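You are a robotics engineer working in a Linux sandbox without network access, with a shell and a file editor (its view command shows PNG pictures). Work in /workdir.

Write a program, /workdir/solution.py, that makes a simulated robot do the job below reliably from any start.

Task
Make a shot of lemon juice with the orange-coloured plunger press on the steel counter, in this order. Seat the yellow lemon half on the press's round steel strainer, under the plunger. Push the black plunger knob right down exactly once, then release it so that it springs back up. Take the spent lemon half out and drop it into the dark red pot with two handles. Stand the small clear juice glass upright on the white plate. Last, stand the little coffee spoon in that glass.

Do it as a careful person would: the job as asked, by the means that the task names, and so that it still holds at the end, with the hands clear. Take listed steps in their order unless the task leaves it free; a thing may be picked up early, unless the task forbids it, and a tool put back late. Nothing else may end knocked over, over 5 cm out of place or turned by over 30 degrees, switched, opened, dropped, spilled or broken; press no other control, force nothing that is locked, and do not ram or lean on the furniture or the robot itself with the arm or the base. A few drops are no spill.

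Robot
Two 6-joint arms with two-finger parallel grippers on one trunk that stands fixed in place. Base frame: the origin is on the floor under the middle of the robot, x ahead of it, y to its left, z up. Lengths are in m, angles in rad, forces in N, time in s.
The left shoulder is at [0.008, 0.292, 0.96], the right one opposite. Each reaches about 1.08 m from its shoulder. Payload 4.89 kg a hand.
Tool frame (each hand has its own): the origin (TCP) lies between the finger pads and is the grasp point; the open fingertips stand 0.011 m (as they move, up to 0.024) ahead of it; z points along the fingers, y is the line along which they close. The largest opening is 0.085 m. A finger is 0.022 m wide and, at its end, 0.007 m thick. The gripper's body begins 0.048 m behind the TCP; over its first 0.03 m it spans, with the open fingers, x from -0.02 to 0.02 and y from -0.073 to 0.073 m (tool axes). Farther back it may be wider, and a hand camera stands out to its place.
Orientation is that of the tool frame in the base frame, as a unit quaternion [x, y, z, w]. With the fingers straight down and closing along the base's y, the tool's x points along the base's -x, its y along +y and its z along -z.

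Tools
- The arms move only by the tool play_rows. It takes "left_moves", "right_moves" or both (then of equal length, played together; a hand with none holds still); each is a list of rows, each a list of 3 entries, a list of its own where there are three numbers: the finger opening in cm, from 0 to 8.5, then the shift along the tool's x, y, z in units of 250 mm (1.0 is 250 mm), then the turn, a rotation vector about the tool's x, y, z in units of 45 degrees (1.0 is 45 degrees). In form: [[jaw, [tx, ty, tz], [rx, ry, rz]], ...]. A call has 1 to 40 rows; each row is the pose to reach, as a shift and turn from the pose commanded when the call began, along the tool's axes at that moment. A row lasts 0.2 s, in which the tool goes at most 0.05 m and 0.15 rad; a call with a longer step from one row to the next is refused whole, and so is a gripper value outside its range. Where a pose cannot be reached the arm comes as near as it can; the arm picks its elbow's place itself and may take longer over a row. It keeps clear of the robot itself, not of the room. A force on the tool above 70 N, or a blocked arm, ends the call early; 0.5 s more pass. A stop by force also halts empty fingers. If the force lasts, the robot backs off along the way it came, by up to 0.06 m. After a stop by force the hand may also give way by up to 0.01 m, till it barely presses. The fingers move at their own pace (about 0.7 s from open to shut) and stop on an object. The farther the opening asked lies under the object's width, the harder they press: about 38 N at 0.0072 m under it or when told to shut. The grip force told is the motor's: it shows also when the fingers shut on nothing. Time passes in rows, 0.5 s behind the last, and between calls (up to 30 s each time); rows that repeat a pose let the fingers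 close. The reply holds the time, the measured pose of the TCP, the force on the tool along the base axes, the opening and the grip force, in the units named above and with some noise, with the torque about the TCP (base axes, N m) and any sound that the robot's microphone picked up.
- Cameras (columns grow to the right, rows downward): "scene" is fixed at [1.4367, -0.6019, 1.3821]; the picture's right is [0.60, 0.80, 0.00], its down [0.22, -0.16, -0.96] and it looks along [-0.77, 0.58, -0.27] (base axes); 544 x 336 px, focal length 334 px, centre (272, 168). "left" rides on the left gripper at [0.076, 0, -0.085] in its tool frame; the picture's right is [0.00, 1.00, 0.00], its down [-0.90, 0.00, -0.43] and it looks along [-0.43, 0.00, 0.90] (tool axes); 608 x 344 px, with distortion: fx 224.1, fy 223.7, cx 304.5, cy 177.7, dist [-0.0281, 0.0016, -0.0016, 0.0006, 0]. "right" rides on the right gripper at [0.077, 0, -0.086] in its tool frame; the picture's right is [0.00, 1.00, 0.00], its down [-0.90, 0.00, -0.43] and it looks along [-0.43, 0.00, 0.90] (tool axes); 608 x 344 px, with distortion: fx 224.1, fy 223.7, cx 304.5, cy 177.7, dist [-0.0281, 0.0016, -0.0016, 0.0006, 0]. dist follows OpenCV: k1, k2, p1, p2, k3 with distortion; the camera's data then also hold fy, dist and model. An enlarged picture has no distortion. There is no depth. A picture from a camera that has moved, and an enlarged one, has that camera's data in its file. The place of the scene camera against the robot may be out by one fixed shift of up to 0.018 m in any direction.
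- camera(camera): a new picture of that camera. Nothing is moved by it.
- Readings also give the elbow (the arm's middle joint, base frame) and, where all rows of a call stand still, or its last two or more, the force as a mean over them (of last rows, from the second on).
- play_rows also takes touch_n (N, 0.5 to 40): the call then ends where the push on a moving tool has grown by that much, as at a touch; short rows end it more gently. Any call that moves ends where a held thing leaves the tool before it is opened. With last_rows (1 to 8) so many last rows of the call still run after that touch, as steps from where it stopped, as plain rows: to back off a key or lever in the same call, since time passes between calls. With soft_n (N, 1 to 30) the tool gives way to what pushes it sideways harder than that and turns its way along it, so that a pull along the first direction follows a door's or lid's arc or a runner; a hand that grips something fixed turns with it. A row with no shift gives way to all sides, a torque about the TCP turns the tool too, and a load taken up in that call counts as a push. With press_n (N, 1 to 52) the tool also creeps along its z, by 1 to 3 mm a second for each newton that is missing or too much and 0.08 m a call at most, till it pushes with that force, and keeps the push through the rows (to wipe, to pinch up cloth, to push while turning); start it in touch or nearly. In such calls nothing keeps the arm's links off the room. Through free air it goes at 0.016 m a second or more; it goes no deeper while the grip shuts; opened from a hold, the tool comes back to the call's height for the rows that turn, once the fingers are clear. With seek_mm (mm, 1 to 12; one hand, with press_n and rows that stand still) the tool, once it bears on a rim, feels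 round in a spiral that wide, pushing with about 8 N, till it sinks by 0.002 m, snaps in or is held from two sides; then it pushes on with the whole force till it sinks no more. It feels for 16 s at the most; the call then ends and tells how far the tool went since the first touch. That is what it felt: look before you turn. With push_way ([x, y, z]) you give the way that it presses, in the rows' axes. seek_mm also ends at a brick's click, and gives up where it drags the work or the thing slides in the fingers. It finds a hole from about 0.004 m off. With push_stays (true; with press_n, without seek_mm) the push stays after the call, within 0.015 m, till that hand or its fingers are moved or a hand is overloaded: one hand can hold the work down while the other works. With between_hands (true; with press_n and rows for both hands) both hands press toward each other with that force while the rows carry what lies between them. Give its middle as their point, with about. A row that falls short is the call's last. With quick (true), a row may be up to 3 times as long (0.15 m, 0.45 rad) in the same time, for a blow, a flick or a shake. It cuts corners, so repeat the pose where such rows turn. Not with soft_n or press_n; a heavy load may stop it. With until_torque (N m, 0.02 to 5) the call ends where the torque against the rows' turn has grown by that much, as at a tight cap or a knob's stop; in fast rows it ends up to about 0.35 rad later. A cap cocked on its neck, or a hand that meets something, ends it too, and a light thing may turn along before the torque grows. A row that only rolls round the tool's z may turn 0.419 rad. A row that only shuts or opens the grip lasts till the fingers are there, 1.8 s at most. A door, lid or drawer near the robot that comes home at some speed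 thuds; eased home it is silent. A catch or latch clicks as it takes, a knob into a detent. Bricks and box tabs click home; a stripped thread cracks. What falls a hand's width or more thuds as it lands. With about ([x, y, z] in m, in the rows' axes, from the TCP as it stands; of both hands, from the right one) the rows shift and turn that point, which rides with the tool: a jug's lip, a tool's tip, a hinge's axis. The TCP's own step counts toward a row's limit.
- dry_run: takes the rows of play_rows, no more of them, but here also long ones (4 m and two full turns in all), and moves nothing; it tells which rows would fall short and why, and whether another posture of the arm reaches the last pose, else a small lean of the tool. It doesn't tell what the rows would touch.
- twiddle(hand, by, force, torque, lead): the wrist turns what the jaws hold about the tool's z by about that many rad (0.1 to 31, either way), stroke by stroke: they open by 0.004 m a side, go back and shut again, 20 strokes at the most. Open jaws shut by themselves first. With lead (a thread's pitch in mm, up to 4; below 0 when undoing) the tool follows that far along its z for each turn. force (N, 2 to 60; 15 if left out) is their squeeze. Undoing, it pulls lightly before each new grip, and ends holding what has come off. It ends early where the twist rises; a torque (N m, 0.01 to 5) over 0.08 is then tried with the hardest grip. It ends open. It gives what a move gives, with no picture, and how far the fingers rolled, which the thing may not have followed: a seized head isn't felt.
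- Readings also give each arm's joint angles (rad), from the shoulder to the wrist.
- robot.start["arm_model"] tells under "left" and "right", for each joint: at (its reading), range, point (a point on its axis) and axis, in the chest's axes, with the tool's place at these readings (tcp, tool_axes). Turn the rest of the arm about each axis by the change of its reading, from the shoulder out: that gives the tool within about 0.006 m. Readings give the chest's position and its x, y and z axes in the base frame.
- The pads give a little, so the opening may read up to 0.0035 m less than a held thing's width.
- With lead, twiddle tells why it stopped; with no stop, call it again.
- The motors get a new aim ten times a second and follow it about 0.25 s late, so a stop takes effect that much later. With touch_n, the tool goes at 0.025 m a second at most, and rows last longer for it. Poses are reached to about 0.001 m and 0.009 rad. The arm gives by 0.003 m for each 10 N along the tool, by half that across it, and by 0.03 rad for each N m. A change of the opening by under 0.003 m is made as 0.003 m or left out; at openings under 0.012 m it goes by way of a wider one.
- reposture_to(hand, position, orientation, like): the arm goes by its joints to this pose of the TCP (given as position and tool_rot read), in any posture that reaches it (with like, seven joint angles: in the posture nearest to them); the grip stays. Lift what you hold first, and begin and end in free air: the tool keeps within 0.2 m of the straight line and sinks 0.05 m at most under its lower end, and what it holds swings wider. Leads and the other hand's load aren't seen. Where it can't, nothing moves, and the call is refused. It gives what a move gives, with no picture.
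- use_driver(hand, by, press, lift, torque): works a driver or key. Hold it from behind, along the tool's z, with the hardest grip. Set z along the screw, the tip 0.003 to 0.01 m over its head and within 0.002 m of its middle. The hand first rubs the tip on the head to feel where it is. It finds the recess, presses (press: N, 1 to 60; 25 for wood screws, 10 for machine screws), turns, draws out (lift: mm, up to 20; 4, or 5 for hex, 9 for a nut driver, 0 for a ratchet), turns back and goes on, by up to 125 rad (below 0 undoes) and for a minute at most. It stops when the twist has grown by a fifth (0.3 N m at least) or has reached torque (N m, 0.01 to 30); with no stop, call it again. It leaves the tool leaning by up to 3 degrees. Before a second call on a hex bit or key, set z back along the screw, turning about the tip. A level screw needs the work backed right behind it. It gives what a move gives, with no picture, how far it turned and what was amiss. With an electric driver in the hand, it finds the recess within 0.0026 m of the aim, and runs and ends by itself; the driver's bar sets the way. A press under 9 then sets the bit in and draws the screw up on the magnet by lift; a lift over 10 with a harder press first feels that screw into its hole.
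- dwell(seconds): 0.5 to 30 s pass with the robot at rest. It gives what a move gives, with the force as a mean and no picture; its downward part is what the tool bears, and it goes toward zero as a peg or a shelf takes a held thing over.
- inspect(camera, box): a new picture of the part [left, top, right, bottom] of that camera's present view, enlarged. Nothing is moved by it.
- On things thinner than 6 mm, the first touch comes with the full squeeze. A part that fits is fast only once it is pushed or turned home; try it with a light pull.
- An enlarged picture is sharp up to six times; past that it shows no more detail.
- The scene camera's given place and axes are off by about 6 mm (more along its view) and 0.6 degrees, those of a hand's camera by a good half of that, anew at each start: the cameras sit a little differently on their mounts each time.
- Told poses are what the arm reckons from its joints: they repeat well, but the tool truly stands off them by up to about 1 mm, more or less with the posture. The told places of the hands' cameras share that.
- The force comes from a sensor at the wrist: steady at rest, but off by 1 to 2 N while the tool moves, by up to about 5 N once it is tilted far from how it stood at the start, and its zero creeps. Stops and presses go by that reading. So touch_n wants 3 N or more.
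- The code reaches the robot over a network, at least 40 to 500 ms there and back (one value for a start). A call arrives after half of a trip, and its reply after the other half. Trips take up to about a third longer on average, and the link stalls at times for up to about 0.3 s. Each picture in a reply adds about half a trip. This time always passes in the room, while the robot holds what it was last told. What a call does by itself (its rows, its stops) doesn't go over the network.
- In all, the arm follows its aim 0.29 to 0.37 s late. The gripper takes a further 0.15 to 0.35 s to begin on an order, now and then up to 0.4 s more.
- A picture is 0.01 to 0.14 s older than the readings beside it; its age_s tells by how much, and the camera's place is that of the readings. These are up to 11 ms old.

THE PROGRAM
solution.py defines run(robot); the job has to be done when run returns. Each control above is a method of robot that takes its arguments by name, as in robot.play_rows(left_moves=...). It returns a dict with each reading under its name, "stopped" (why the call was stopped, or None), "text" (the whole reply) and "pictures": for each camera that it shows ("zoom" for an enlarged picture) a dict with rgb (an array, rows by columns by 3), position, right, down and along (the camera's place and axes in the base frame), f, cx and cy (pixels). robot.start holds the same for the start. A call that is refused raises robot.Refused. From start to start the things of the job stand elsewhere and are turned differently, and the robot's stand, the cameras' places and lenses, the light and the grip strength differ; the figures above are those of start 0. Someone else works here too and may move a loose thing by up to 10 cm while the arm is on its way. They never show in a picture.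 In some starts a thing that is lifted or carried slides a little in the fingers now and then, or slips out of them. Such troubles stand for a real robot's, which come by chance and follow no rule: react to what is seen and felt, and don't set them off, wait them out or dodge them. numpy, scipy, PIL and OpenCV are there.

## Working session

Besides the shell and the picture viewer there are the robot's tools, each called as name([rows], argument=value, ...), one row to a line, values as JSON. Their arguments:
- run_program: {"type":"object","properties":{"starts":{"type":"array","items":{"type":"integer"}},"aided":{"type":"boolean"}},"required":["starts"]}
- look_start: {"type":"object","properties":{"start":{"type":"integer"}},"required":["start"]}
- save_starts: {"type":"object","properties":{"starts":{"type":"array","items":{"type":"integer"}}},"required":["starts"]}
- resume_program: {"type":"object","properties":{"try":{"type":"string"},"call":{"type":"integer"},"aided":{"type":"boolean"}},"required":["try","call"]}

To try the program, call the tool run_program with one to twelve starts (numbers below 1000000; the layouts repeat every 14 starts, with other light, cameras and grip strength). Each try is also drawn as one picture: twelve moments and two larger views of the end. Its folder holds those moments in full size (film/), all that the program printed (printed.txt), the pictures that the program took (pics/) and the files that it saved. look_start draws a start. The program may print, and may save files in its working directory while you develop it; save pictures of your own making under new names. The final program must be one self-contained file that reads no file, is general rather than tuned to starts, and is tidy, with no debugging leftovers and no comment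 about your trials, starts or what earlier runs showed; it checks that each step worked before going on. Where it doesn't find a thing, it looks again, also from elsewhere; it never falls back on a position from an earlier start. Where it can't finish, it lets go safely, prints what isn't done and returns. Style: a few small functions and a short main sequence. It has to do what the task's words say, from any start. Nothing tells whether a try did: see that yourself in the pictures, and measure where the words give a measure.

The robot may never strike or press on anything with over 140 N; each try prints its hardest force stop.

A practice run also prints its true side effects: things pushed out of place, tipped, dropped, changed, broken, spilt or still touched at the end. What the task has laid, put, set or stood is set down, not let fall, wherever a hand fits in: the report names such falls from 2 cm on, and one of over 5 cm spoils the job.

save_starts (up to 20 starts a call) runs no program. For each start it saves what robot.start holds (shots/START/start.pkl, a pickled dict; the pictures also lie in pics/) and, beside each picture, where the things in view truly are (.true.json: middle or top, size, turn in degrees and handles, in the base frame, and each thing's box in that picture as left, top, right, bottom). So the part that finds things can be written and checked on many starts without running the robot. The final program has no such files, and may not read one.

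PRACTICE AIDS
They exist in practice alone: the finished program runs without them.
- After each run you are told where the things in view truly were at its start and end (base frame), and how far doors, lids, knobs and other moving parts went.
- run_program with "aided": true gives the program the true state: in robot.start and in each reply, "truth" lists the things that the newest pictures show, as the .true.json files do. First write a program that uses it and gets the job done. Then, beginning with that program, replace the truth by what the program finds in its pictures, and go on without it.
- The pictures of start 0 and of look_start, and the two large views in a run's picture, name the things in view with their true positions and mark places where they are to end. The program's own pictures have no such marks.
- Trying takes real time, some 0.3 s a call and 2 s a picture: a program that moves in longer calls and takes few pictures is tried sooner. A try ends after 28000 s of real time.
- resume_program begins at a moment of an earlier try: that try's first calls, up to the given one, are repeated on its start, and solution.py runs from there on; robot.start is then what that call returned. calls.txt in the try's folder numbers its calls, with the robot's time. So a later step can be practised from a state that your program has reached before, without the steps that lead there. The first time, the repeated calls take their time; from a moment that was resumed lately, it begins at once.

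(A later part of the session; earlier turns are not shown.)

```bash
cd /workdir && cat dev/p3_steps.py
```

```text
# ---------------------------------------------------------------- both arms and what they know

class Cell:
    def __init__(self, robot):
        self.robot, self.places, self.pushed = robot, {}, False
        self.arms = Arm(robot, 'right'), Arm(robot, 'left')

    def other(self, arm):
        return self.arms[arm is self.arms[0]]

    def best(self, way, choices, outline, flips=(False,), but=None, dislike=lambda *choice: 0):
        """The arm, posture and choice whose way, a list of poses, has the least risk and strain."""
        places = {name: place for name, place in self.places.items() if name != but}
        plans = []
        for arm, flipped, choice in product([arm for arm in self.arms if arm.holds()] or self.arms, flips, choices):
            poses = way(*choice)
            angles = [arm.inverse(pose, flipped) for pose in poses]
            if all(q is not None for q in angles):
                _, _, bend, _, turn, roll = np.abs(angles).T
                cost = np.mean(0.3 * (turn - np.pi / 2) ** 2 + 0.3 / bend + 0.01 * roll) + 0.2 * flipped
                cost += risk(arm, flipped, poses[:1] + route(poses, 0.04, 0.3), places, outline) + dislike(*choice)
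                plans.append((cost, arm, flipped, choice))
        cost, *plan = min(plans, key=lambda plan: plan[0], default=[np.inf])
        if cost == np.inf:
            raise Trouble('there is no clear way to reach it')
        return plan

    def travel(self, arm, pose):
        """Go through free air by the joints, drawing the arm in if the direct way is not clear."""
        goal = arm.inverse(pose, arm.flipped)
        if goal is None:
            raise Trouble('a pose is out of reach')
        ways = [arm.swing(*stations, goal) for stations in (
            [], [drawn_in(goal)], [drawn_in(arm.q)], [drawn_in(arm.q), drawn_in(goal)])]
        costs = [0.01 * len(way) + risk(arm, arm.flipped, way[1:-1] or way, self.places, hand_outline(arm.jaw)) for way in ways]
        if min(costs) == np.inf:
            raise Trouble('the way is not clear')
        arm.play(ways[np.argmin(costs)])
        arm.go(pose)

    def park(self, arm, flipped=False):
        """Stand in front of the counter with the camera on it."""
        arm.prepare(OPEN)
        if not arm.is_parked():
            self.travel(arm, arm.rest(arm.flipped))
        if arm.flipped != flipped:
            arm.flip()

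    def bring(self, arm, flipped, pose, jaw=OPEN):
        self.park(self.other(arm))
        if arm.flipped != flipped:
            self.park(arm, flipped)
        arm.prepare(jaw)
        self.travel(arm, pose)
        arm.calibrate()

    def watcher(self, spot):
        """The arm on the spot's side, parked."""
        arm = self.arms[int(spot[1] > 0.05)]
        self.park(arm)
        return arm

    def view(self, spot, elevation, away):
        """Point a camera at the spot from close by; returns that arm."""
        def way(azimuth, camera):
            R = aim(azimuth, elevation - camera * 15 * DEG, camera)
            return [(spot[:3] - away * aim(azimuth, elevation)[:, 2] - R @ EYE, R)]

        arm, flipped, choice = self.best(way, list(product((0, -20 * DEG, 20 * DEG), (-1, 1))), WHOLE_HAND)
        self.bring(arm, flipped, way(*choice)[0])
        return arm

    def sees(self, name, views, reach=0.13):
        """Look for a thing in each view, an arm and a spot, and note the best match if it is good."""
        finds = [FINDERS[name](arm.picture(spot), spot[:3], reach, self.places) for arm, spot in views]
        score, place = max(finds, key=lambda find: find[0])
        if score > 1:
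            self.places[name] = place
        return score > 1

    def look(self, name, arm, needed=True):
        """Find a thing anew with this arm's camera or else the other's; tells how far it is from its last place."""
        before = self.places[name]
        if not any(self.sees(name, [(eyes, before)]) for eyes in (arm, self.other(arm))) and needed:
            raise Trouble(f'the {name} is not where it was')
        return apart(self.places[name], before)

    def search(self, name):
        """Find a thing near its last place, else anywhere on the counter, else from closer by."""
        known = [self.places[name]] if name in self.places else []
        middle = at(self.places.get('press', 0.9 * AHEAD) - 0.05 * AHEAD, COUNTER)
        spots = [middle + [0, y, 0] for y in (-0.55, -0.25, 0.05, 0.35)]
        if known and self.sees(name, ((self.watcher(spot), spot) for spot in known)):
            return
        if self.sees(name, ((self.watcher(spot), spot) for spot in spots), 0.2):
            return
        for spot in known + [self.places['pot']] * (name == 'lemon') + spots[::-1]:
            if self.sees(name, [(self.view(spot, 70 * DEG, 0.4), spot)], 0.2):
                return
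        raise Trouble(f'the {name} cannot be found')

    def reach(self, name, way, choices, outline, **preferences):
        """Go to the first pose of the best way and look from there, until the thing lies as the way expects."""
        for _ in range(3):
            arm, flipped, choice = self.best(way, choices, outline, but=name, **preferences)
            self.bring(arm, flipped, way(*choice)[0])
            if self.look(name, arm) < 0.015:
                return arm, choice
            self.look('plate', self.other(arm), needed=False)
        raise Trouble(f'the {name} does not stay in one place')

    def hover(self, arm, pose, name, eyes, step):
        """Carry what is held to a pose that depends on where a thing is, until a new look finds the thing unmoved."""
        for _ in range(3):
            arm.go(pose(), step=step)
            if self.look(name, eyes, needed=False) < 0.015:
                break
        arm.go(pose(), step=step)

    def let_go(self):
        """Take whatever is held back to where it was picked up, open the hands, back away and park."""
        for arm in self.arms:
            if arm.holds():
                arm.go(*arm.carried[::-1], step=0.02)
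            if arm.p[0] > 0.52:
                arm.grip(OPEN)
                arm.shift(0.01 * UP - 0.1 * arm.R[:, 2], step=0.005, touch_n=10)
            self.park(arm)


# ---------------------------------------------------------------- handling the glass

def glass_path(start, end, press):
    """Places of the glass's foot: it passes under the funnel from the front, between the bolts, and over the plate's rim."""
    high, sliding = PLATE_RIM + 0.012, at(press, BASE_TOP + 0.002)

    def exit_from(place):
        if apart(place, press) < 0.06:
            return [at(place, sliding[2]), sliding - 0.055 * AHEAD, at(press - 0.105 * AHEAD, high)]
        between = heading(bearing(place - press)) - AHEAD
        return [at(place, high), at(press + 0.13 * heading(bearing(between)), high)]

    if max(apart(start, press), apart(end, press)) < 0.06:
        return [start, at(start, sliding[2]), at(end, sliding[2]), end]
    return [start, *exit_from(start), *exit_from(end)[::-1], end]


def carry_glass(cell, goal, height):
    """Take the glass by its sides and stand it on the middle of the press's base or of the plate."""
    def way(azimuth, pitch, turn):
        feet = glass_path(cell.places['glass'], at(cell.places[goal], height), cell.places['press'])
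        turns = [0] * (len(feet) - 2) + [turn] * 2
        poses = [(foot + 0.066 * UP - 0.008 * heading(azimuth + t), aim(azimuth + t, pitch)) for foot, t in zip(feet, turns)]
        return [moved(poses[0], -0.11 * heading(azimuth)), *poses, moved(poses[-1], 0.005 * UP - 0.08 * heading(azimuth + turn))]

    turns = (0,) if goal == 'press' else (0, -25 * DEG, 25 * DEG)
    choices = list(product(AZIMUTHS, (8 * DEG, 15 * DEG, 28 * DEG), turns))
    arm, choice = cell.reach('glass', way, choices, WHOLE_HAND, flips=(True, False))
    ready, grasp, *path, over, _, _ = way(*choice)
    arm.go(moved(grasp, 0.55 * (ready[0] - grasp[0])))
    arm.creep(grasp, slack=0.006)
    arm.grip(0.04)
    if not arm.holds(0.052):
        raise Trouble('the glass is not in the fingers')
    arm.creep(*path[:3], *([] if path[3:] else [over]))
    arm.go(*path[3:], over, step=0.012)
    if goal == 'plate':
        cell.hover(arm, lambda: way(*choice)[-3], 'plate', cell.other(arm), 0.01)
    stand, away = way(*choice)[-2:]
    if not arm.go(moved(stand, -0.008 * UP), step=0.002, touch_n=4) or arm.p[2] > stand[0][2] + 0.013:
        raise Trouble(f'the glass does not come to stand on the {goal}')
    arm.grip(OPEN)
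    cell.places['glass'] = at(cell.places[goal], height)
    arm.go(away, step=0.015)
    cell.look('glass', arm)


# ---------------------------------------------------------------- handling the lemon

def lemon_poses(place, azimuth):
    """Poses before, over and at a lemon; the fingertips' low corners pinch it at its cut edge."""
    on_strainer = place[2] > GRATE - 0.01
    R, ahead = aim(azimuth, (31 if on_strainer else 37) * DEG), heading(azimuth)
    pinch = place + 0.002 * ahead + (0.002 if on_strainer else 0.001) * UP - R @ [-0.011, 0, tip_reach(2 * LEMON_R)], R
    if on_strainer:
        return [moved(pinch, 0.016 * UP - 0.115 * ahead), moved(pinch, 0.016 * UP - 0.004 * ahead), pinch]
    return [moved(pinch, 0.08 * UP - 0.04 * ahead), moved(pinch, 0.035 * UP), pinch]


def take_lemon(cell, ends):
    """Pick the lemon up so that the hand can go on to one of the ends; returns the arm and the end's azimuth."""
    def way(azimuth, last):
        before, over, pinch = lemon_poses(cell.places['lemon'], azimuth)
        end = ends(last)
        return [before, over, pinch, over, before, (at(before[0], max(before[0][2], end[0][0][2])), before[1]), *end]

    def under_fingers(azimuth, _):
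        tips = cell.places['lemon'] + grid((-0.012, 0.004, 2), (-0.046, 0.046, 2), (0, 0, 1)) @ Rot.from_rotvec(-azimuth * UP).as_matrix()
        return 100 * max(0, ground(tips, cell.places)[:, 2].max() - cell.places['lemon'][2] - 0.003)

    choices = [(first, last) for first, last in product(AZIMUTHS, AZIMUTHS) if abs(first - last) < 65 * DEG]
    arm, choice = cell.reach('lemon', way, choices, WITHOUT_FINGERS, dislike=under_fingers)
    before, over, pinch, _, _, raised, *_ = way(*choice)
    arm.jaw = 0.074
    arm.go(moved(over, 0.4 * (before[0] - over[0])), step=0.015)
    arm.creep(over)
    if arm.go(pinch, step=0.003, touch_n=3) and arm.p[2] > pinch[0][2] + 0.001:
        arm.shift(0.002 * UP)
        arm.grip(0.062)
        arm.go(pinch, step=0.002, touch_n=3)
    for jaw in (0.046, 0.042, 0.038):
        arm.grip(jaw)
        if arm.squeeze > 14:
            break
    if not arm.holds(0.04):
        raise Trouble('the lemon is not in the fingers')
    arm.go(over, step=0.006)
    arm.go(before, raised, step=0.02)
    return arm, choice[1]


# ---------------------------------------------------------------- handling the plunger and the spoon

def bear_down(cell, arm):
    """Push the knob down as hard as the wrist allows, easing sideways with it; returns how far it went."""
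    free = arm.force
    if not arm.shift(-0.04 * UP, step=0.003, touch_n=3):
        raise Trouble('the knob was not met')
    top, cell.pushed = arm.p[2], True
    arm.shift(-0.058 * UP, step=0.008)
    for _ in range(20):
        if np.linalg.norm(arm.force) > 62 or top - arm.p[2] > STROKE:
            break
        arm.shift(0.0003 * (arm.force - free) * [1, 1, 0] - min(0.008, (66 - arm.force[2]) / 2500) * UP, step=0.002)
    arm.read(cell.robot.dwell(seconds=1.5))
    return top - arm.p[2]


def take_spoon(cell):
    """Pinch the end of the handle from above; returns the arm and, in its tool frame, the spoon's tip and direction."""
    def way(camera):
        along = heading(cell.places['spoon'][3])
        end = ground(cell.places['spoon'][:3] - (SPOON_LENGTH / 2 - 0.013) * along, cell.places)
        shoulder = SHOULDER * [1, -np.sign(end[1]), 1]
        outward, lean = heading(bearing(end - shoulder)), np.clip((apart(end, shoulder) - 0.87) / 0.22, 0, 0.5)
        R = Rot.from_rotvec(lean * np.cross(outward, UP)).as_matrix() @ aim(bearing(along), 90 * DEG, camera)
        pinch = end - tip_reach(0.025) * R[:, 2] + 0.012 * np.sin(lean) * UP, R
        return [moved(pinch, 0.06 * UP - 0.025 * outward), pinch, moved(pinch, 0.16 * UP - 0.08 * outward)]

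    arm, choice = cell.reach('spoon', way, [(1,), (-1,)], WITHOUT_FINGERS)
    ready, pinch, raised = way(*choice)
    arm.jaw = 0.025
    arm.go(moved(pinch, 0.025 * UP), step=0.012)
    arm.creep(moved(pinch, 0.006 * UP), slack=0.01)
    arm.go(moved(pinch, -0.004 * UP), step=0.001, touch_n=3)
    arm.shift(0.001 * UP)
    arm.grip(0.0)
    if not arm.holds():
        raise Trouble('the spoon is not in the fingers')
    spoon, along = cell.places['spoon'][:3], heading(cell.places['spoon'][3])
    tip, along = arm.R.T @ (spoon + SPOON_LENGTH / 2 * along + 0.005 * UP - arm.p), arm.R.T @ along
    arm.go(ready, raised, step=0.015)
    return arm, tip, along


# ---------------------------------------------------------------- the steps

def find_the_press(cell):
    for arm in cell.arms:
        cell.park(arm)
        arm.calibrate()
    for name in ('press', 'plate', 'pot'):
        cell.search(name)
    close = cell.view(cell.places['press'], 45 * DEG, 0.3)
    cell.look('press', close)
    press = cell.places['press']
    cell.sees('glass', [(close, press)])
    for arm in cell.arms:
        cell.park(arm)
        score, seen = find_press(arm.picture(press), press, 0.04, cell.places)
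        if score > 1:
            arm.align(seen, press)


def put_the_glass_under_the_spout(cell):
    cell.search('glass')
    if apart(cell.places['glass'], cell.places['press']) > 0.014:
        carry_glass(cell, 'press', BASE_TOP)
    if apart(cell.places['glass'], cell.places['press']) > 0.014:
        raise Trouble('the glass stands beside the spout')


def lemon_is_seated(cell):
    return np.linalg.norm(cell.places['lemon'] - at(cell.places['press'], GRATE)) < 0.011


def seat_the_lemon(cell):
    def ends(azimuth):
        return lemon_poses(at(cell.places['press'], GRATE), azimuth)

    cell.search('lemon')
    if lemon_is_seated(cell):
        return
    arm, azimuth = take_lemon(cell, ends)
    before, over, seat = ends(azimuth)
    arm.go(before, moved(over, 0.4 * (before[0] - over[0])), step=0.025)
    arm.creep(over)
    arm.go(seat, step=0.0015, touch_n=3)
    arm.grip(0.074)
    cell.places['lemon'] = at(cell.places['press'], GRATE)
    arm.go(moved(over, 0.15 * (before[0] - over[0])), before, step=0.015)
    cell.look('lemon', arm)
    if not lemon_is_seated(cell):
        raise Trouble('the lemon does not lie on the middle of the strainer')


def push_the_plunger_once(cell):
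    def way(azimuth, pitch):
        R = aim(azimuth, pitch, -1)
        over = at(cell.places['press'], KNOB_TOP + 0.025) - R @ [0.011, 0, tip_reach(0)], R
        return [moved(over, -0.1 * heading(azimuth)), over, moved(over, -0.13 * UP)]

    if cell.pushed:
        return
    put_the_glass_under_the_spout(cell)
    seat_the_lemon(cell)
    arm, flipped, choice = cell.best(way, list(product(AZIMUTHS, (15 * DEG, 25 * DEG))), WITHOUT_FINGERS)
    ready, over, _ = way(*choice)
    cell.bring(arm, flipped, ready, 0.0)
    arm.go(over)
    try:
        if max(cell.look(name, cell.other(arm)) for name in ('lemon', 'glass')) > 0.02:
            raise Trouble('the lemon or the glass has been moved')
        bear_down(cell, arm)
    finally:
        arm.shift(max(0, over[0][2] - arm.p[2]) * UP, step=0.01)
        arm.go(ready, step=0.02)


def see_the_juice_and_the_plunger_up(cell):
    cell.search('glass')
    if not any(has_juice(arm.picture(cell.places['glass']), cell.places['glass']) for arm in cell.arms):
        raise Trouble('there is no juice in the glass')
    cell.search('lemon')


def drop_the_lemon_into_the_pot(cell):
    def ends(azimuth):
        inside = at(cell.places['pot'], COUNTER + 0.062) + 0.03 * heading(azimuth), aim(azimuth, 65 * DEG)
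        return [moved(inside, 0.125 * UP - 0.01 * heading(azimuth)), inside]

    cell.search('lemon')
    if apart(cell.places['lemon'], cell.places['pot']) > POT_R:
        arm, azimuth = take_lemon(cell, ends)
        cell.hover(arm, lambda: ends(azimuth)[0], 'pot', arm, 0.025)
        above, inside = ends(azimuth)
        arm.creep(inside, slack=0.05)
        arm.grip(0.074)
        cell.places['lemon'] = cell.places['pot']
        arm.go(above, step=0.025)
        cell.look('lemon', arm)
    if apart(cell.places['lemon'], cell.places['pot']) > POT_R:
        raise Trouble('the lemon is not in the pot')
    del cell.places['lemon']


def stand_the_glass_on_the_plate(cell):
    cell.search('glass')
    if apart(cell.places['glass'], cell.places['plate']) > 0.035:
        carry_glass(cell, 'plate', PLATE_FLOOR)
    if apart(cell.places['glass'], cell.places['plate']) > 0.035:
        raise Trouble('the glass does not stand on the plate')


def spoon_is_in(cell):
    glass = cell.places['glass']
    return all(spoon_stands_in(arm.picture(glass), glass) for arm in cell.arms)


def stand_the_spoon_in_the_glass(cell):
    def way(azimuth):
        R = aim(azimuth, np.arcsin(along[2]) + 17 * DEG, -np.sign(along[0]))
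        stand = cell.places['glass'] + GLASS_FLOOR * UP - 0.008 * heading(azimuth) - R @ tip, R
        over = moved(stand, 0.135 * UP + 0.006 * heading(azimuth))
        return [over, moved(over, -0.04 * UP), stand, moved(stand, 0.04 * UP - 0.08 * heading(azimuth))]

    stand_the_glass_on_the_plate(cell)
    cell.search('spoon')
    arm, tip, along = take_spoon(cell)
    _, flipped, (azimuth,) = cell.best(way, [(azimuth,) for azimuth in AZIMUTHS], WITHOUT_FINGERS)
    cell.bring(arm, flipped, way(azimuth)[0])
    cell.hover(arm, lambda: way(azimuth)[0], 'glass', cell.other(arm), 0.02)
    _, mouth, stand, away = way(azimuth)
    arm.go(mouth, step=0.015)
    arm.go(moved(stand, -0.003 * UP), step=0.003, touch_n=3)
    if arm.p[2] > stand[0][2] + 0.015:
        raise Trouble('the spoon does not go into the glass')
    arm.grip(0.025)
    arm.go(away, step=0.015)
    cell.park(arm)
    if not spoon_is_in(cell):
        raise Trouble('the spoon does not stand in the glass')


def attempt(cell, step):
    """Try a step a few times, each time from the parking places and with a new look at what stands in the way."""
    for _ in range(5):
        try:
            cell.let_go()
            if step is not find_the_press:
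                cell.search('plate')
                cell.search('pot')
            step(cell)
            for arm in cell.arms:
                cell.park(arm)
            return True
        except (Trouble, cell.robot.Refused) as trouble:
            print(f"{step.__name__.replace('_', ' ')}: {trouble}")
    return False


def run(robot):
    cell = Cell(robot)
    steps = [find_the_press, put_the_glass_under_the_spout, seat_the_lemon, push_the_plunger_once, see_the_juice_and_the_plunger_up,
             drop_the_lemon_into_the_pot, stand_the_glass_on_the_plate, stand_the_spoon_in_the_glass]
    while steps and attempt(cell, steps[0]):
        steps.pop(0)
    for step in steps:
        print('Not done:', step.__name__.replace('_', ' '))
    with suppress(Trouble, robot.Refused):
        cell.let_go()
```

```bash
cd /workdir && cat dev/p4_dev.py; cat dev/ev.py; cat dev/ds.py; cat pk.py; cat dev/fake.py; ls runs
```

```text
# ---------------------------------------------------------------- development wrapper: logs against the truth
import pickle
NAMES = {'press': 'citrus press strainer', 'pot': 'enamel pot', 'plate': 'serving platter', 'lemon': 'lemon half',
         'glass': 'small glass', 'spoon': 'coffee spoon'}
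TRUTH, LAST, COUNT, HYBRID, DUMP = {}, {}, [0], False, True
_rows, _zoom, _best, _attempt, _calibrate, _align = Arm.rows, Arm.zoom, Cell.best, attempt, Arm.calibrate, Arm.align


def true_place(name):
    t = TRUTH.get(NAMES[name])
    if t is None:
        return None
    if name == 'spoon':
        return np.r_[at(t['centre'], t['foot_top_z'][0]), t['yaw'] * DEG]
    return at(t['top'], BASE_TOP) if name == 'press' else at(t['centre'], t['foot_top_z'][0])


def dump(label, **more):
    COUNT[0] += 1
    if DUMP:
        arm = LAST['arm']
        pickle.dump(dict(pic=LAST['data'], truth=dict(TRUTH), seen=LAST['seen'], p=arm.p, R=arm.R, width=arm.width, side=arm.side, label=label,
                         mount=(arm.eye_turn @ (EYE + arm.eye_shift), EYE_AXES @ arm.eye_turn.T), **more), open(f'{COUNT[0]:03d}_{label}.pkl', 'wb'))


def rows(arm, poses, **options):
    reply = _rows(arm, poses, **options)
    print(f"  t={reply['t']:.1f} {arm.side[0]} p={arm.p.round(4)} err={((arm.p - poses[-1][0]) * 1000).round(1)} F={arm.force.round(1)} w={arm.width} g={arm.squeeze}",
          options or '', (reply['stopped'] or '')[:90], [l for l in reply['text'].split('\n') if 'heard' in l or 'out of reach' in l] or '')
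    return reply


def zoom(arm, box):
    reply = arm.robot.inspect(camera=arm.side, box=np.ravel(box).astype(int).tolist())
    for t in ([] if TRUTH else arm.robot.start.get('truth', [])) + reply.get('truth', []):
        TRUTH[t['name']] = t
    LAST.update(arm=arm, data=reply['pictures']['zoom'], seen=[t['name'] for t in reply.get('truth', [])])
    return reply['pictures']['zoom']


def logged(name, find):
    def finder(picture, spot, reach, places):
        score, place = find(picture, spot, reach, places)
        dump(name, spot=spot, reach=reach, places=dict(places), result=(score, place))
        true, note = true_place(name), ''
        if true is not None:
            there = NAMES[name] in LAST['seen'] and np.abs(true[:2] - spot[:2]).max() < reach
            error = np.linalg.norm((place - true)[:3])
            if name == 'spoon' and np.cos(place[3] - true[3]) < 0.97:
                error += 0.1
            limit = 0.006 + 0.025 * np.linalg.norm(picture.eye - true[:3])
            note = 'WRONG' if score > 1 and error > limit else 'MISSED' if there and score <= 1 else ''
            tilt = TRUTH[NAMES[name]].get('tilt')
            note = f"err={((place - true)[:3] * 1000).round(1) if error < 0.2 else ''} {'tilt %s' % tilt if tilt else ''} {note}"
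        print(f'PIC {COUNT[0]} {name} {LAST["arm"].side[0]} rng={np.linalg.norm(picture.eye - place[:3]):.2f} score={score:.2f} at={place.round(3)}', note)
        if HYBRID and ('WRONG' in note or 'MISSED' in note):
            return (1.5, true) if there else (0, place)
        return score, place
    return finder


def checked(label, check):
    def checker(picture, glass):
        result = check(picture, glass)
        dump(label, spot=glass, result=result)
        print(f'PIC {COUNT[0]} {label} {LAST["arm"].side[0]}', result)
        return result or HYBRID and (label == 'juice' or TRUTH['coffee spoon']['tilt'] > 45)
    return checker


def best(cell, way, choices, outline, flips=(False,), but=None, **more):
    arm, flipped, choice = _best(cell, way, choices, outline, flips, but, **more)
    places, poses = {name: place for name, place in cell.places.items() if name != but}, way(*choice)
    poses = poses[:1] + route(poses, 0.04, 0.3)
    print('plan', arm.side, flipped, np.round(np.array(choice) / DEG).astype(int), 'gaps',
          distance(np.vstack([p + outline @ R.T for p, R in poses]), places).min().round(3),
          (distance(np.vstack([arm.forward(arm.inverse(pose, flipped))[2] for pose in poses]), places).min() - 0.055).round(3))
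    return arm, flipped, choice


def calibrate(arm):
    if arm.width > OPEN - 0.001:
        _calibrate(arm)
        dump('fingers')
        print(f'PIC {COUNT[0]} fingers {arm.side[0]} trust={arm.eye_trust:.2f}', (1000 * EYE_AXES @ arm.eye_shift).round(1))


def align(arm, seen, known):
    _align(arm, seen, known)
    print('align', arm.side, (Rot.from_matrix(arm.eye_turn).as_rotvec() / DEG).round(2))


def attempt(cell, step):
    print('==', step.__name__)
    return _attempt(cell, step)


Arm.rows, Arm.zoom, Cell.best, Arm.calibrate, Arm.align = rows, zoom, best, calibrate, align
FINDERS = {name: logged(name, find) for name, find in FINDERS.items()}
find_press, has_juice, spoon_stands_in = FINDERS['press'], checked('juice', has_juice), checked('stood', spoon_stands_in)
"""ev.py name glob... : run a finder on dumped pictures and compare with the truth."""
import sys, os, time; sys.path.insert(0,'dev')
from ds import *
exec(open('dev/p1_motion.py').read()+open('dev/p2_see.py').read())
_m={}
def mount(f,side):
    key=os.path.dirname(f),side
    if key not in _m:
        _m[key]=EYE,EYE_AXES
        for g in sorted(glob.glob(key[0]+'/*.pkl')):
            e=load(g)
            if e['side']==side and e['width']>.084 and (e['pic']['f']<260 or e['label']=='fingers'):
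                _m[key]=EYE+camera_shift(Picture(e['pic'],EYE,EYE_AXES))[1],EYE_AXES; break
    return _m[key]
def picture_of(f):
    d=load(f)
    return d,Picture(d['pic'],*(d['mount'] if 'mount' in d else mount(f,d['side'])))
if __name__=='__main__':
    name=sys.argv[1]; rng=np.random.default_rng(0)
    for f in sys.argv[2:]:
        d,pic=picture_of(f); P=d['P']; t=P[name]
        uv=pic.pixels(t[:3]); vis=0<uv.real<608 and 0<uv.imag<346
        if not vis: continue
        spot=at(t[:3]+rng.uniform(-.06,.06,3),COUNTER); t0=time.time()
        s,p=FINDERS[name](pic,spot,0.13,P)
        e=(p-t)[:3]*1000
        print(f[5:],d['side'][0],'rng %.2f'%np.linalg.norm(pic.eye-t[:3]),'score %.2f'%s,'err',e.round(1),*(['yaw %.0f'%(((p[3]-t[3])/DEG+180)%360-180)] if name=='spoon' else []),'%.1fs'%(time.time()-t0),'  <<<<' if np.linalg.norm(e)>12 else '')
import pickle, glob, numpy as np, cv2
NAMES = {'press': 'citrus press strainer', 'pot': 'enamel pot', 'plate': 'serving platter', 'lemon': 'lemon half',
         'glass': 'small glass', 'spoon': 'coffee spoon'}
def load(f):
    d = pickle.load(open(f, 'rb')); d['file'] = f
    P = {}
    for n, full in NAMES.items():
        t = d['truth'].get(full)
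        if t is None: continue
        if n == 'press': P[n] = np.array([*t['top'][:2], 0.892])
        elif n == 'spoon': P[n] = np.array([*t['centre'][:2], t['foot_top_z'][0], np.radians(t['yaw'])])
        else: P[n] = np.array([*t['centre'][:2], t['foot_top_z'][0]])
    d['P'] = P
    return d
def proj(pic, pts):
    A = np.array([pic['right'], pic['down'], pic['along']])
    s = (np.asarray(pts) - pic['position']) @ A.T
    return np.array([pic['cx'], pic['cy']]) + pic['f'] * s[..., :2] / s[..., 2:]
def ring(c, r, z, n=48):
    a = np.arange(n) * 2 * np.pi / n
    return np.c_[c[0] + r * np.cos(a), c[1] + r * np.sin(a), np.full(n, z)]
def overlay(d, k=2):
    im = cv2.resize(d['pic']['rgb'], None, fx=k, fy=k, interpolation=cv2.INTER_CUBIC); P = d['P']
    rs = []
    if 'press' in P: rs += [ring(P['press'], .087, .892), ring(P['press'], .087, .88), ring(P['press'], .058, 1.04)]
    if 'plate' in P: rs += [ring(P['plate'], .107, .908)]
    if 'pot' in P: rs += [ring(P['pot'], .1, 1.0)]
    if 'lemon' in P: rs += [ring(P['lemon'], .029, P['lemon'][2])]
    if 'glass' in P: rs += [ring(P['glass'], .027, P['glass'][2], 24), ring(P['glass'], .033, P['glass'][2] + .1, 24)]
    for r in rs:
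        for u, v in proj(d['pic'], r) * k:
            if abs(u) < 5000 and abs(v) < 5000: cv2.circle(im, (int(u), int(v)), 1, (255, 0, 255), -1)
    return im

_cal = {}
def calibrated(f):
    """Load with the camera's place corrected by the finger calibration of that run."""
    import os, t_cal
    d = load(f); key = os.path.dirname(f), d['side']
    if key not in _cal:
        _cal[key] = np.zeros(3)
        for g in sorted(glob.glob(key[0] + '/*.pkl')):
            e = load(g)
            if e['side'] == key[1] and e['width'] > .084 and e['pic']['f'] < 330:
                _cal[key] = t_cal.calib(e['pic'], e['width'])[0]; break
    p = d['pic']; d['offset'] = _cal[key]; d['raw'] = dict(p)
    p['position'] = p['position'] + _cal[key] @ np.array([p['right'], p['down'], p['along']])
    return d
import sys,pickle
from PIL import Image, ImageDraw
out=sys.argv[1]; cols=int(sys.argv[2]); fs=sys.argv[3:]
W=Image.new('RGB',(608*cols,344*((len(fs)+cols-1)//cols)))
for k,f in enumerate(fs):
    im=Image.fromarray(pickle.load(open(f,'rb'))['pic']['rgb']).resize((608,344)); ImageDraw.Draw(im).text((3,3),f.replace('runs/',''),fill=(255,0,255))
    W.paste(im,(608*(k%cols),344*(k//cols)))
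W.save(out)
"""Kinematic stand-in for the robot: checks plans offline with the true places."""
import sys, pickle, json, numpy as np, io, contextlib, time, os, re
from scipy.spatial.transform import Rotation as Rot
ns={}
exec(''.join(open(f'/workdir/dev/{f}.py').read() for f in ('p1_motion','p2_see','p3_steps','p4_dev')),ns)
ns['DUMP']=False
class Pic:
    def __init__(s,*a): s.eye=np.zeros(3)
def finder(name):
    def find(picture,spot,reach,places):
        t=ns['true_place'](name); return (2 if np.abs(t[:2]-spot[:2]).max()<reach else 0),t
    return find
ns.update(Picture=Pic,camera_shift=lambda p:(1,np.zeros(3)),FINDERS={n:finder(n) for n in ns['NAMES']},find_press=finder('press'),has_juice=lambda *a:True,spoon_stands_in=lambda *a:True)
class Fake:
    class Refused(Exception): pass
    def __init__(s,i,jit=None):
        s.start=pickle.load(open(f'/workdir/shots/{i}/start.pkl','rb'))
        th={}
        for c in ['left','right','scene']:
            for t in json.load(open(f'/workdir/shots/{i}/pics/000_{c}.true.json'))['things']: th[t['name']]=t
        if jit: jit(th)
        s.th=th; s.start['truth']=list(th.values()); s.state=dict(s.start); s.k={a:ns['Arm'](s,a) for a in ('left','right')}; s.t=0; s.held=None; s.pics=0
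    def put(s,side,p,R,q):
        a=s.k[side]; a.p,a.R,a.q=p,R,q; a.flipped=bool(q[4]<0)
        s.state.update({side+'_position':a.p,side+'_tool_rot':Rot.from_matrix(a.R).as_quat(),side+'_joint angles':np.insert(a.q,2,0),'t':s.t})
    def reposture_to(s,hand,position,orientation,like):
        s.t+=3.4; s.put(hand,np.array(position),Rot.from_quat(orientation).as_matrix(),np.delete(like,2)); return dict(s.state)
    def play_rows(s,left_moves=None,right_moves=None,**kw):
        side='left' if left_moves else 'right'; a=s.k[side]; p0,R0=a.p,a.R; stopped=None
        for j,t,r in (left_moves or right_moves):
            p=p0+R0@np.array(t)*.25; R=R0@Rot.from_rotvec(np.array(r)*np.pi/4).as_matrix()
            assert np.linalg.norm(p-a.p)<=0.05 and Rot.from_matrix(a.R.T@R).magnitude()<=0.15
            q=a.inverse((p,R),a.flipped)
            if q is None: print('!!!unreachable',p.round(3)); q=a.q
            s.t+=max(.2,np.linalg.norm(p-a.p)/0.025*('touch_n' in kw)); s.put(side,p,R,q)
            if 'touch_n' in kw and j==0 and 1.29<p[2]<1.312: stopped='as much as was asked'; break
            if kw.get('touch_n')==4 and p[2]<0.955: stopped='as much as was asked'; break
        s.t+=.8
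        if j<5 and s.held is None and s.state[side+'_gripper_width']>j/100+0.005:
            for n,w in (('small glass',0.059),('lemon half',0.052),('coffee spoon',0.011)):
                if np.linalg.norm(s.th[n]['centre']-a.p)<0.055 and j/100<w and s.held is None: s.held=n,w,a.R.T@(s.th[n]['centre']-a.p),side
        if s.held and s.held[3]==side:
            n,w,d,_=s.held; c=a.p+a.R@d; t=s.th[n]; dz=c[2]-t['centre'][2]
            s.th[n]=dict(t,centre=c.round(4).tolist(),foot_top_z=[z+dz for z in t['foot_top_z']],tilt=60 if n=='coffee spoon' else 0)
            if j/100>w: s.held=None
        mine=s.held and s.held[3]==side
        s.state.update({side+'_gripper_width':s.held[1] if mine else j/100,side+'_grasp_force':20 if mine else 0})
        return dict(s.state,text='',stopped=stopped)
    def inspect(s,**k): s.pics+=1; return dict(pictures={'zoom':None},truth=list(s.th.values()))
    def dwell(s,**k): return dict(s.state)
os.makedirs('/tmp/fk',exist_ok=True); os.chdir('/tmp/fk')
def go(i,jit=None):
    f=Fake(i,jit); buf=io.StringIO(); t0=time.time(); ns['TRUTH'].clear()
    try:
        with contextlib.redirect_stdout(buf): ns['run'](f)
    except Exception as e:
        import traceback; traceback.print_exc()
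    out=''
    for l in buf.getvalue().split('\n'):
        if l.startswith('=='): out+=' |'
        elif l and not l.startswith(('  t=','PIC','align')): out+=' '+re.sub(r' +',' ',l.replace('plan ','').replace('gaps ','').replace('right','R').replace('left','L').replace(' False','').replace(' True','f').replace('0.0','.0'))
    print(i,'cpu',round(time.time()-t0),'t',round(f.t),'pics',f.pics,out)
if __name__=='__main__':
    for i in map(int,sys.argv[1:]): go(i)
002_start10
002_start8
003_start10
004_start0
005_start0
006_start0
007_start0
008_start0
009_start0
009_start8
010_start0
011_start0
012_start0
012_start8
013_start0
014_start1
015_start0
015_start1
015_start8
016_start2
016_start3
```

```bash
cd /workdir && grep -n "== stand_the_glass_on" runs/016_start2/printed.txt; awk '/== stand_the_glass_on/{f=1} f{print; n++} n>60{exit}' runs/016_start2/printed.txt | cut -c1-260; ls runs/016_start2 | head -100; ls runs/016_start2/film
```

```text
199:== stand_the_glass_on_the_plate
== stand_the_glass_on_the_plate
  t=340.8 r p=[ 0.4695 -0.4001  1.3004] err=[-0.5 -0.1  0.4] F=[-1.7  1.   1.4] w=0.0847 g=0.0   
PIC 56 plate r rng=0.65 score=2.00 at=[ 0.795 -0.268  0.88 ] err=[-3.2  2.1  0. ]  
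  t=342.2 l p=[0.4697 0.4002 1.3003] err=[-0.3  0.2  0.3] F=[-1.  -0.4 -0.3] w=0.0853 g=0.0   
PIC 57 pot l rng=0.77 score=2.49 at=[0.974 0.325 0.88 ] err=[-1.8  2.2  0. ]  
  t=343.7 r p=[ 0.4705 -0.4003  1.2998] err=[ 0.5 -0.3 -0.2] F=[-2.1  1.2  1.4] w=0.0847 g=0.0   
PIC 58 glass r rng=0.79 score=2.06 at=[ 0.884 -0.055  0.892] err=[3.4 3.  0. ]  
plan right True [10 15  0] gaps 0.016 0.086
  t=348.3 r p=[ 0.4697 -0.3999  1.3002] err=[-0.3  0.1  0.2] F=[-1.4  1.1  1.3] w=0.0847 g=0.0   
  t=357.1 r p=[ 0.7371 -0.2415  1.1041] err=[-0.   0.6 -0. ] F=[-2.7  2.   2.4] w=0.0847 g=0.0   
  t=360.1 r p=[ 0.7697 -0.0752  0.9585] err=[1.5 0.3 0.5] F=[-2.2  1.8  3.3] w=0.0847 g=0.1   
  t=361.0 r p=[ 0.7682 -0.0754  0.9585] err=[0.  0.1 0.5] F=[-2.5  1.4  2.6] w=0.0847 g=0.0   
PIC 59 fingers r trust=0.54 [ 3.3 -0.8 -5.5]
PIC 60 glass r rng=0.25 score=1.96 at=[ 0.883 -0.059  0.892] err=[ 2.3 -1.3  0. ]  
  t=363.8 r p=[ 0.8163 -0.0713  0.9574] err=[ 0.4 -0.1 -0.6] F=[-2.7  2.2  2.8] w=0.0847 g=0.1   
  t=367.1 r p=[ 0.8751 -0.061   0.9581] err=[-0.3 -0.3  0.1] F=[-2.3  2.2  2.8] w=0.0847 g=0.2 {'touch_n': 6}  
  t=369.2 r p=[ 0.8751 -0.0613  0.9585] err=[ 0.  -0.3  0.4] F=[-4.   2.1  3.3] w=0.0583 g=37.6   
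  t=374.2 r p=[ 0.7813 -0.058   0.9788] err=[ 0.2  0.7 -0.7] F=[-2.3  2.2  0.7] w=0.0583 g=38.2 {'touch_n': 6}  
  t=375.5 r p=[ 0.7679 -0.0589  0.9861] err=[-0.7 -0.2  0.1] F=[-2.8  2.3  0.3] w=0.058 g=37.9 {'touch_n': 6}  
  t=380.1 r p=[ 0.7874 -0.2696  0.9862] err=[ 0.5 -0.3  0.2] F=[-2.8  3.5  0.7] w=0.0597 g=37.9   
  t=381.0 r p=[ 0.7874 -0.2695  0.986 ] err=[ 0.5 -0.2  0. ] F=[-3.   3.2  0.7] w=0.0597 g=37.7   
  t=382.9 l p=[0.4697 0.4001 1.3   ] err=[-0.3  0.1  0. ] F=[-1.9  0.1 -0.1] w=0.0853 g=0.2   
PIC 61 plate l rng=1.07 score=1.11 at=[ 0.832 -0.379  0.88 ] err=[ 2.4 11.6  0. ]  
  t=386.2 r p=[ 0.8246 -0.38    0.9864] err=[0.1 0.8 0.4] F=[-2.6  3.2  0.5] w=0.0597 g=37.7   
PIC 62 plate l rng=1.18 score=1.06 at=[ 0.852 -0.5    0.88 ] err=[-2.5  4.6  0. ]  
  t=389.7 r p=[ 0.8444 -0.5024  0.986 ] err=[-0.2 -0.6  0. ] F=[-2.4  2.4  0.5] w=0.0597 g=37.8   
PIC 63 plate l rng=1.21 score=1.12 at=[ 0.867 -0.537  0.88 ] err=[-2.7 18.7  7. ] tilt 7 
  t=391.5 r p=[ 0.859  -0.5386  0.9861] err=[-0.4  0.1  0.1] F=[-2.3  2.9  0.6] w=0.0597 g=37.0   
  t=393.3 r p=[ 0.8593 -0.5382  0.9799] err=[-0.1  0.5 32.9] F=[-2.7  2.4  2.5] w=0.0597 g=37.8 {'touch_n': 4} stopped in row 6 (right hand): the force on the tool changed by as much as was asked; the  
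stand the glass on the plate: the glass does not come to stand on the plate
  t=398.4 r p=[ 0.8203 -0.3721  0.9865] err=[-1.2 -0.6  0.5] F=[-2.5  2.4  0.9] w=0.0597 g=37.8   
  t=403.5 r p=[ 0.7696 -0.1539  0.985 ] err=[ 0.4  0.2 -1. ] F=[-2.7  2.1  0.8] w=0.0597 g=37.3   
  t=408.6 r p=[ 0.8225 -0.0578  0.9744] err=[-0.9  1.1 14.4] F=[-7.   3.2 28.3] w=0.0597 g=37.9   
  t=411.7 r p=[ 0.875  -0.0602  0.962 ] err=[-0.1  0.8  3.9] F=[-5.6  3.3 36.5] w=0.058 g=37.9   
  t=415.2 r p=[ 0.8758 -0.0604  0.9618] err=[ 0.8 -0.2 -0.2] F=[-2.4  2.8  3. ] w=0.0853 g=0.1   
  t=420.1 r p=[ 0.7811 -0.0787  0.9818] err=[  0.3  -0.9 -16.1] F=[-2.2  2.3  2.3] w=0.0853 g=0.0 {'touch_n': 10}  
  t=425.3 r p=[ 0.6396 -0.332   1.2165] err=[-0.1  0.9 -0.2] F=[-1.8  2.   2.8] w=0.0853 g=0.1   
  t=428.4 r p=[ 0.4997 -0.3502  1.3001] err=[-0.3 -0.2  0.1] F=[-2.6  2.   2. ] w=0.0853 g=0.1   
  t=429.3 r p=[ 0.4997 -0.35    1.3003] err=[-0.3  0.   0.3] F=[-2.4  2.3  2.7] w=0.0853 g=0.1   
  t=430.2 r p=[ 0.4997 -0.3501  1.3001] err=[-0.3 -0.1  0.1] F=[-2.5  2.3  2.2] w=0.0853 g=0.0   
  t=435.6 r p=[ 0.4699 -0.3995  1.3003] err=[-0.1  0.5  0.3] F=[ 0.1 -0.2  0.6] w=0.0853 g=0.0   
PIC 64 plate r rng=0.71 score=1.30 at=[ 0.873 -0.542  0.88 ] err=[2.7 4.9 4. ] tilt 4 
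  t=437.7 l p=[0.4699 0.3998 1.2998] err=[-0.1 -0.2 -0.2] F=[-1.2 -0.5 -0.1] w=0.0853 g=0.0   
PIC 65 pot l rng=0.77 score=2.48 at=[0.974 0.326 0.88 ] err=[-2.4  2.9  0. ]  
  t=440.2 r p=[ 0.4695 -0.4001  1.3003] err=[-0.5 -0.1  0.3] F=[-2.5  1.2  1.6] w=0.0853 g=0.0   
PIC 66 glass r rng=0.79 score=1.97 at=[ 0.886 -0.055  0.892] err=[3.7 4.  0. ]  
plan right True [ 10  15 -25] gaps 0.016 0.083
  t=444.2 r p=[ 0.47   -0.4005  1.2999] err=[ 0.  -0.5 -0.1] F=[-1.2  1.1  0.9] w=0.0853 g=0.1   
  t=453.0 r p=[ 0.7376 -0.242   1.1052] err=[0.1 0.5 0.6] F=[-2.4  2.   2.4] w=0.0853 g=0.1   
  t=456.1 r p=[ 0.7685 -0.0758  0.9567] err=[-1.  -0.3 -1.3] F=[-2.4  1.8  3. ] w=0.0853 g=0.0   
  t=456.9 r p=[ 0.7697 -0.0755  0.9582] err=[ 0.2 -0.   0.2] F=[-2.6  2.   2.9] w=0.0853 g=0.1   
PIC 67 fingers r trust=0.54 [ 3.3 -0.7 -4.9]
PIC 68 glass r rng=0.25 score=2.11 at=[ 0.885 -0.06   0.892] err=[ 2.8 -0.9  0. ]  
  t=459.5 r p=[ 0.8171 -0.0718  0.9578] err=[-0.2 -0.  -0.2] F=[-2.5  2.7  2.3] w=0.0853 g=0.1   
  t=462.8 r p=[ 0.8765 -0.0613  0.9582] err=[-0.4 -0.   0.2] F=[-2.4  1.7  2.8] w=0.0853 g=0.1 {'touch_n': 6}  
  t=464.8 r p=[ 0.8766 -0.0613  0.9581] err=[ 0.1  0.  -0.1] F=[-3.2  2.3  3.1] w=0.0577 g=37.9   
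  t=469.9 r p=[ 0.7816 -0.0586  0.9788] err=[ 0.5  0.1 -0.7] F=[-2.5  2.2  0.5] w=0.0577 g=37.7 {'touch_n': 6}  
  t=471.2 r p=[ 0.7684 -0.059   0.9861] err=[-0.2 -0.3  0.1] F=[-2.   2.1  0.5] w=0.0577 g=37.4 {'touch_n': 6}  
  t=476.3 r p=[ 0.8142 -0.311   0.9861] err=[-1.3 -0.5  0.1] F=[-1.3  2.   0.7] w=0.0577 g=37.6   
  t=481.0 r p=[ 0.866  -0.5393  0.986 ] err=[1.  0.7 0. ] F=[-1.   0.7  0.2] w=0.0577 g=37.8   
  t=481.9 r p=[ 0.8644 -0.5408  0.9864] err=[-0.6 -0.8  0.4] F=[-1.   0.7  0.1] w=0.0577 g=38.0   
001_fingers.pkl
002_fingers.pkl
003_press.pkl
004_press.pkl
005_press.pkl
006_press.pkl
007_plate.pkl
008_plate.pkl
009_plate.pkl
010_plate.pkl
011_pot.pkl
012_pot.pkl
013_pot.pkl
014_pot.pkl
015_fingers.pkl
016_press.pkl
017_glass.pkl
018_press.pkl
019_press.pkl
020_plate.pkl
021_pot.pkl
022_glass.pkl
023_fingers.pkl
024_glass.pkl
025_glass.pkl
026_plate.pkl
027_pot.pkl
028_lemon.pkl
029_lemon.pkl
030_lemon.pkl
031_lemon.pkl
032_fingers.pkl
033_lemon.pkl
034_lemon.pkl
035_plate.pkl
036_pot.pkl
037_glass.pkl
038_lemon.pkl
039_fingers.pkl
040_lemon.pkl
041_lemon.pkl
042_lemon.pkl
043_glass.pkl
044_plate.pkl
045_pot.pkl
046_glass.pkl
047_juice.pkl
048_lemon.pkl
049_plate.pkl
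050_pot.pkl
051_lemon.pkl
052_fingers.pkl
053_lemon.pkl
054_pot.pkl
055_lemon.pkl
056_plate.pkl
057_pot.pkl
058_glass.pkl
059_fingers.pkl
060_glass.pkl
061_plate.pkl
062_plate.pkl
063_plate.pkl
064_plate.pkl
065_pot.pkl
066_glass.pkl
067_fingers.pkl
068_glass.pkl
069_plate.pkl
070_glass.pkl
071_plate.pkl
072_pot.pkl
073_glass.pkl
074_spoon.pkl
075_spoon.pkl
076_spoon.pkl
077_spoon.pkl
078_fingers.pkl
079_spoon.pkl
080_plate.pkl
081_fingers.pkl
082_spoon.pkl
083_plate.pkl
084_pot.pkl
085_glass.pkl
086_spoon.pkl
087_fingers.pkl
088_spoon.pkl
089_plate.pkl
090_pot.pkl
091_glass.pkl
092_spoon.pkl
093_fingers.pkl
094_spoon.pkl
095_plate.pkl
096_pot.pkl
097_glass.pkl
098_spoon.pkl
099_fingers.pkl
100_spoon.pkl
00_0s.png
01_25s.png
02_69s.png
03_93s.png
04_124s.png
05_187s.png
06_234s.png
07_327s.png
08_412s.png
09_508s.png
10_715s.png
11_788s.png
```

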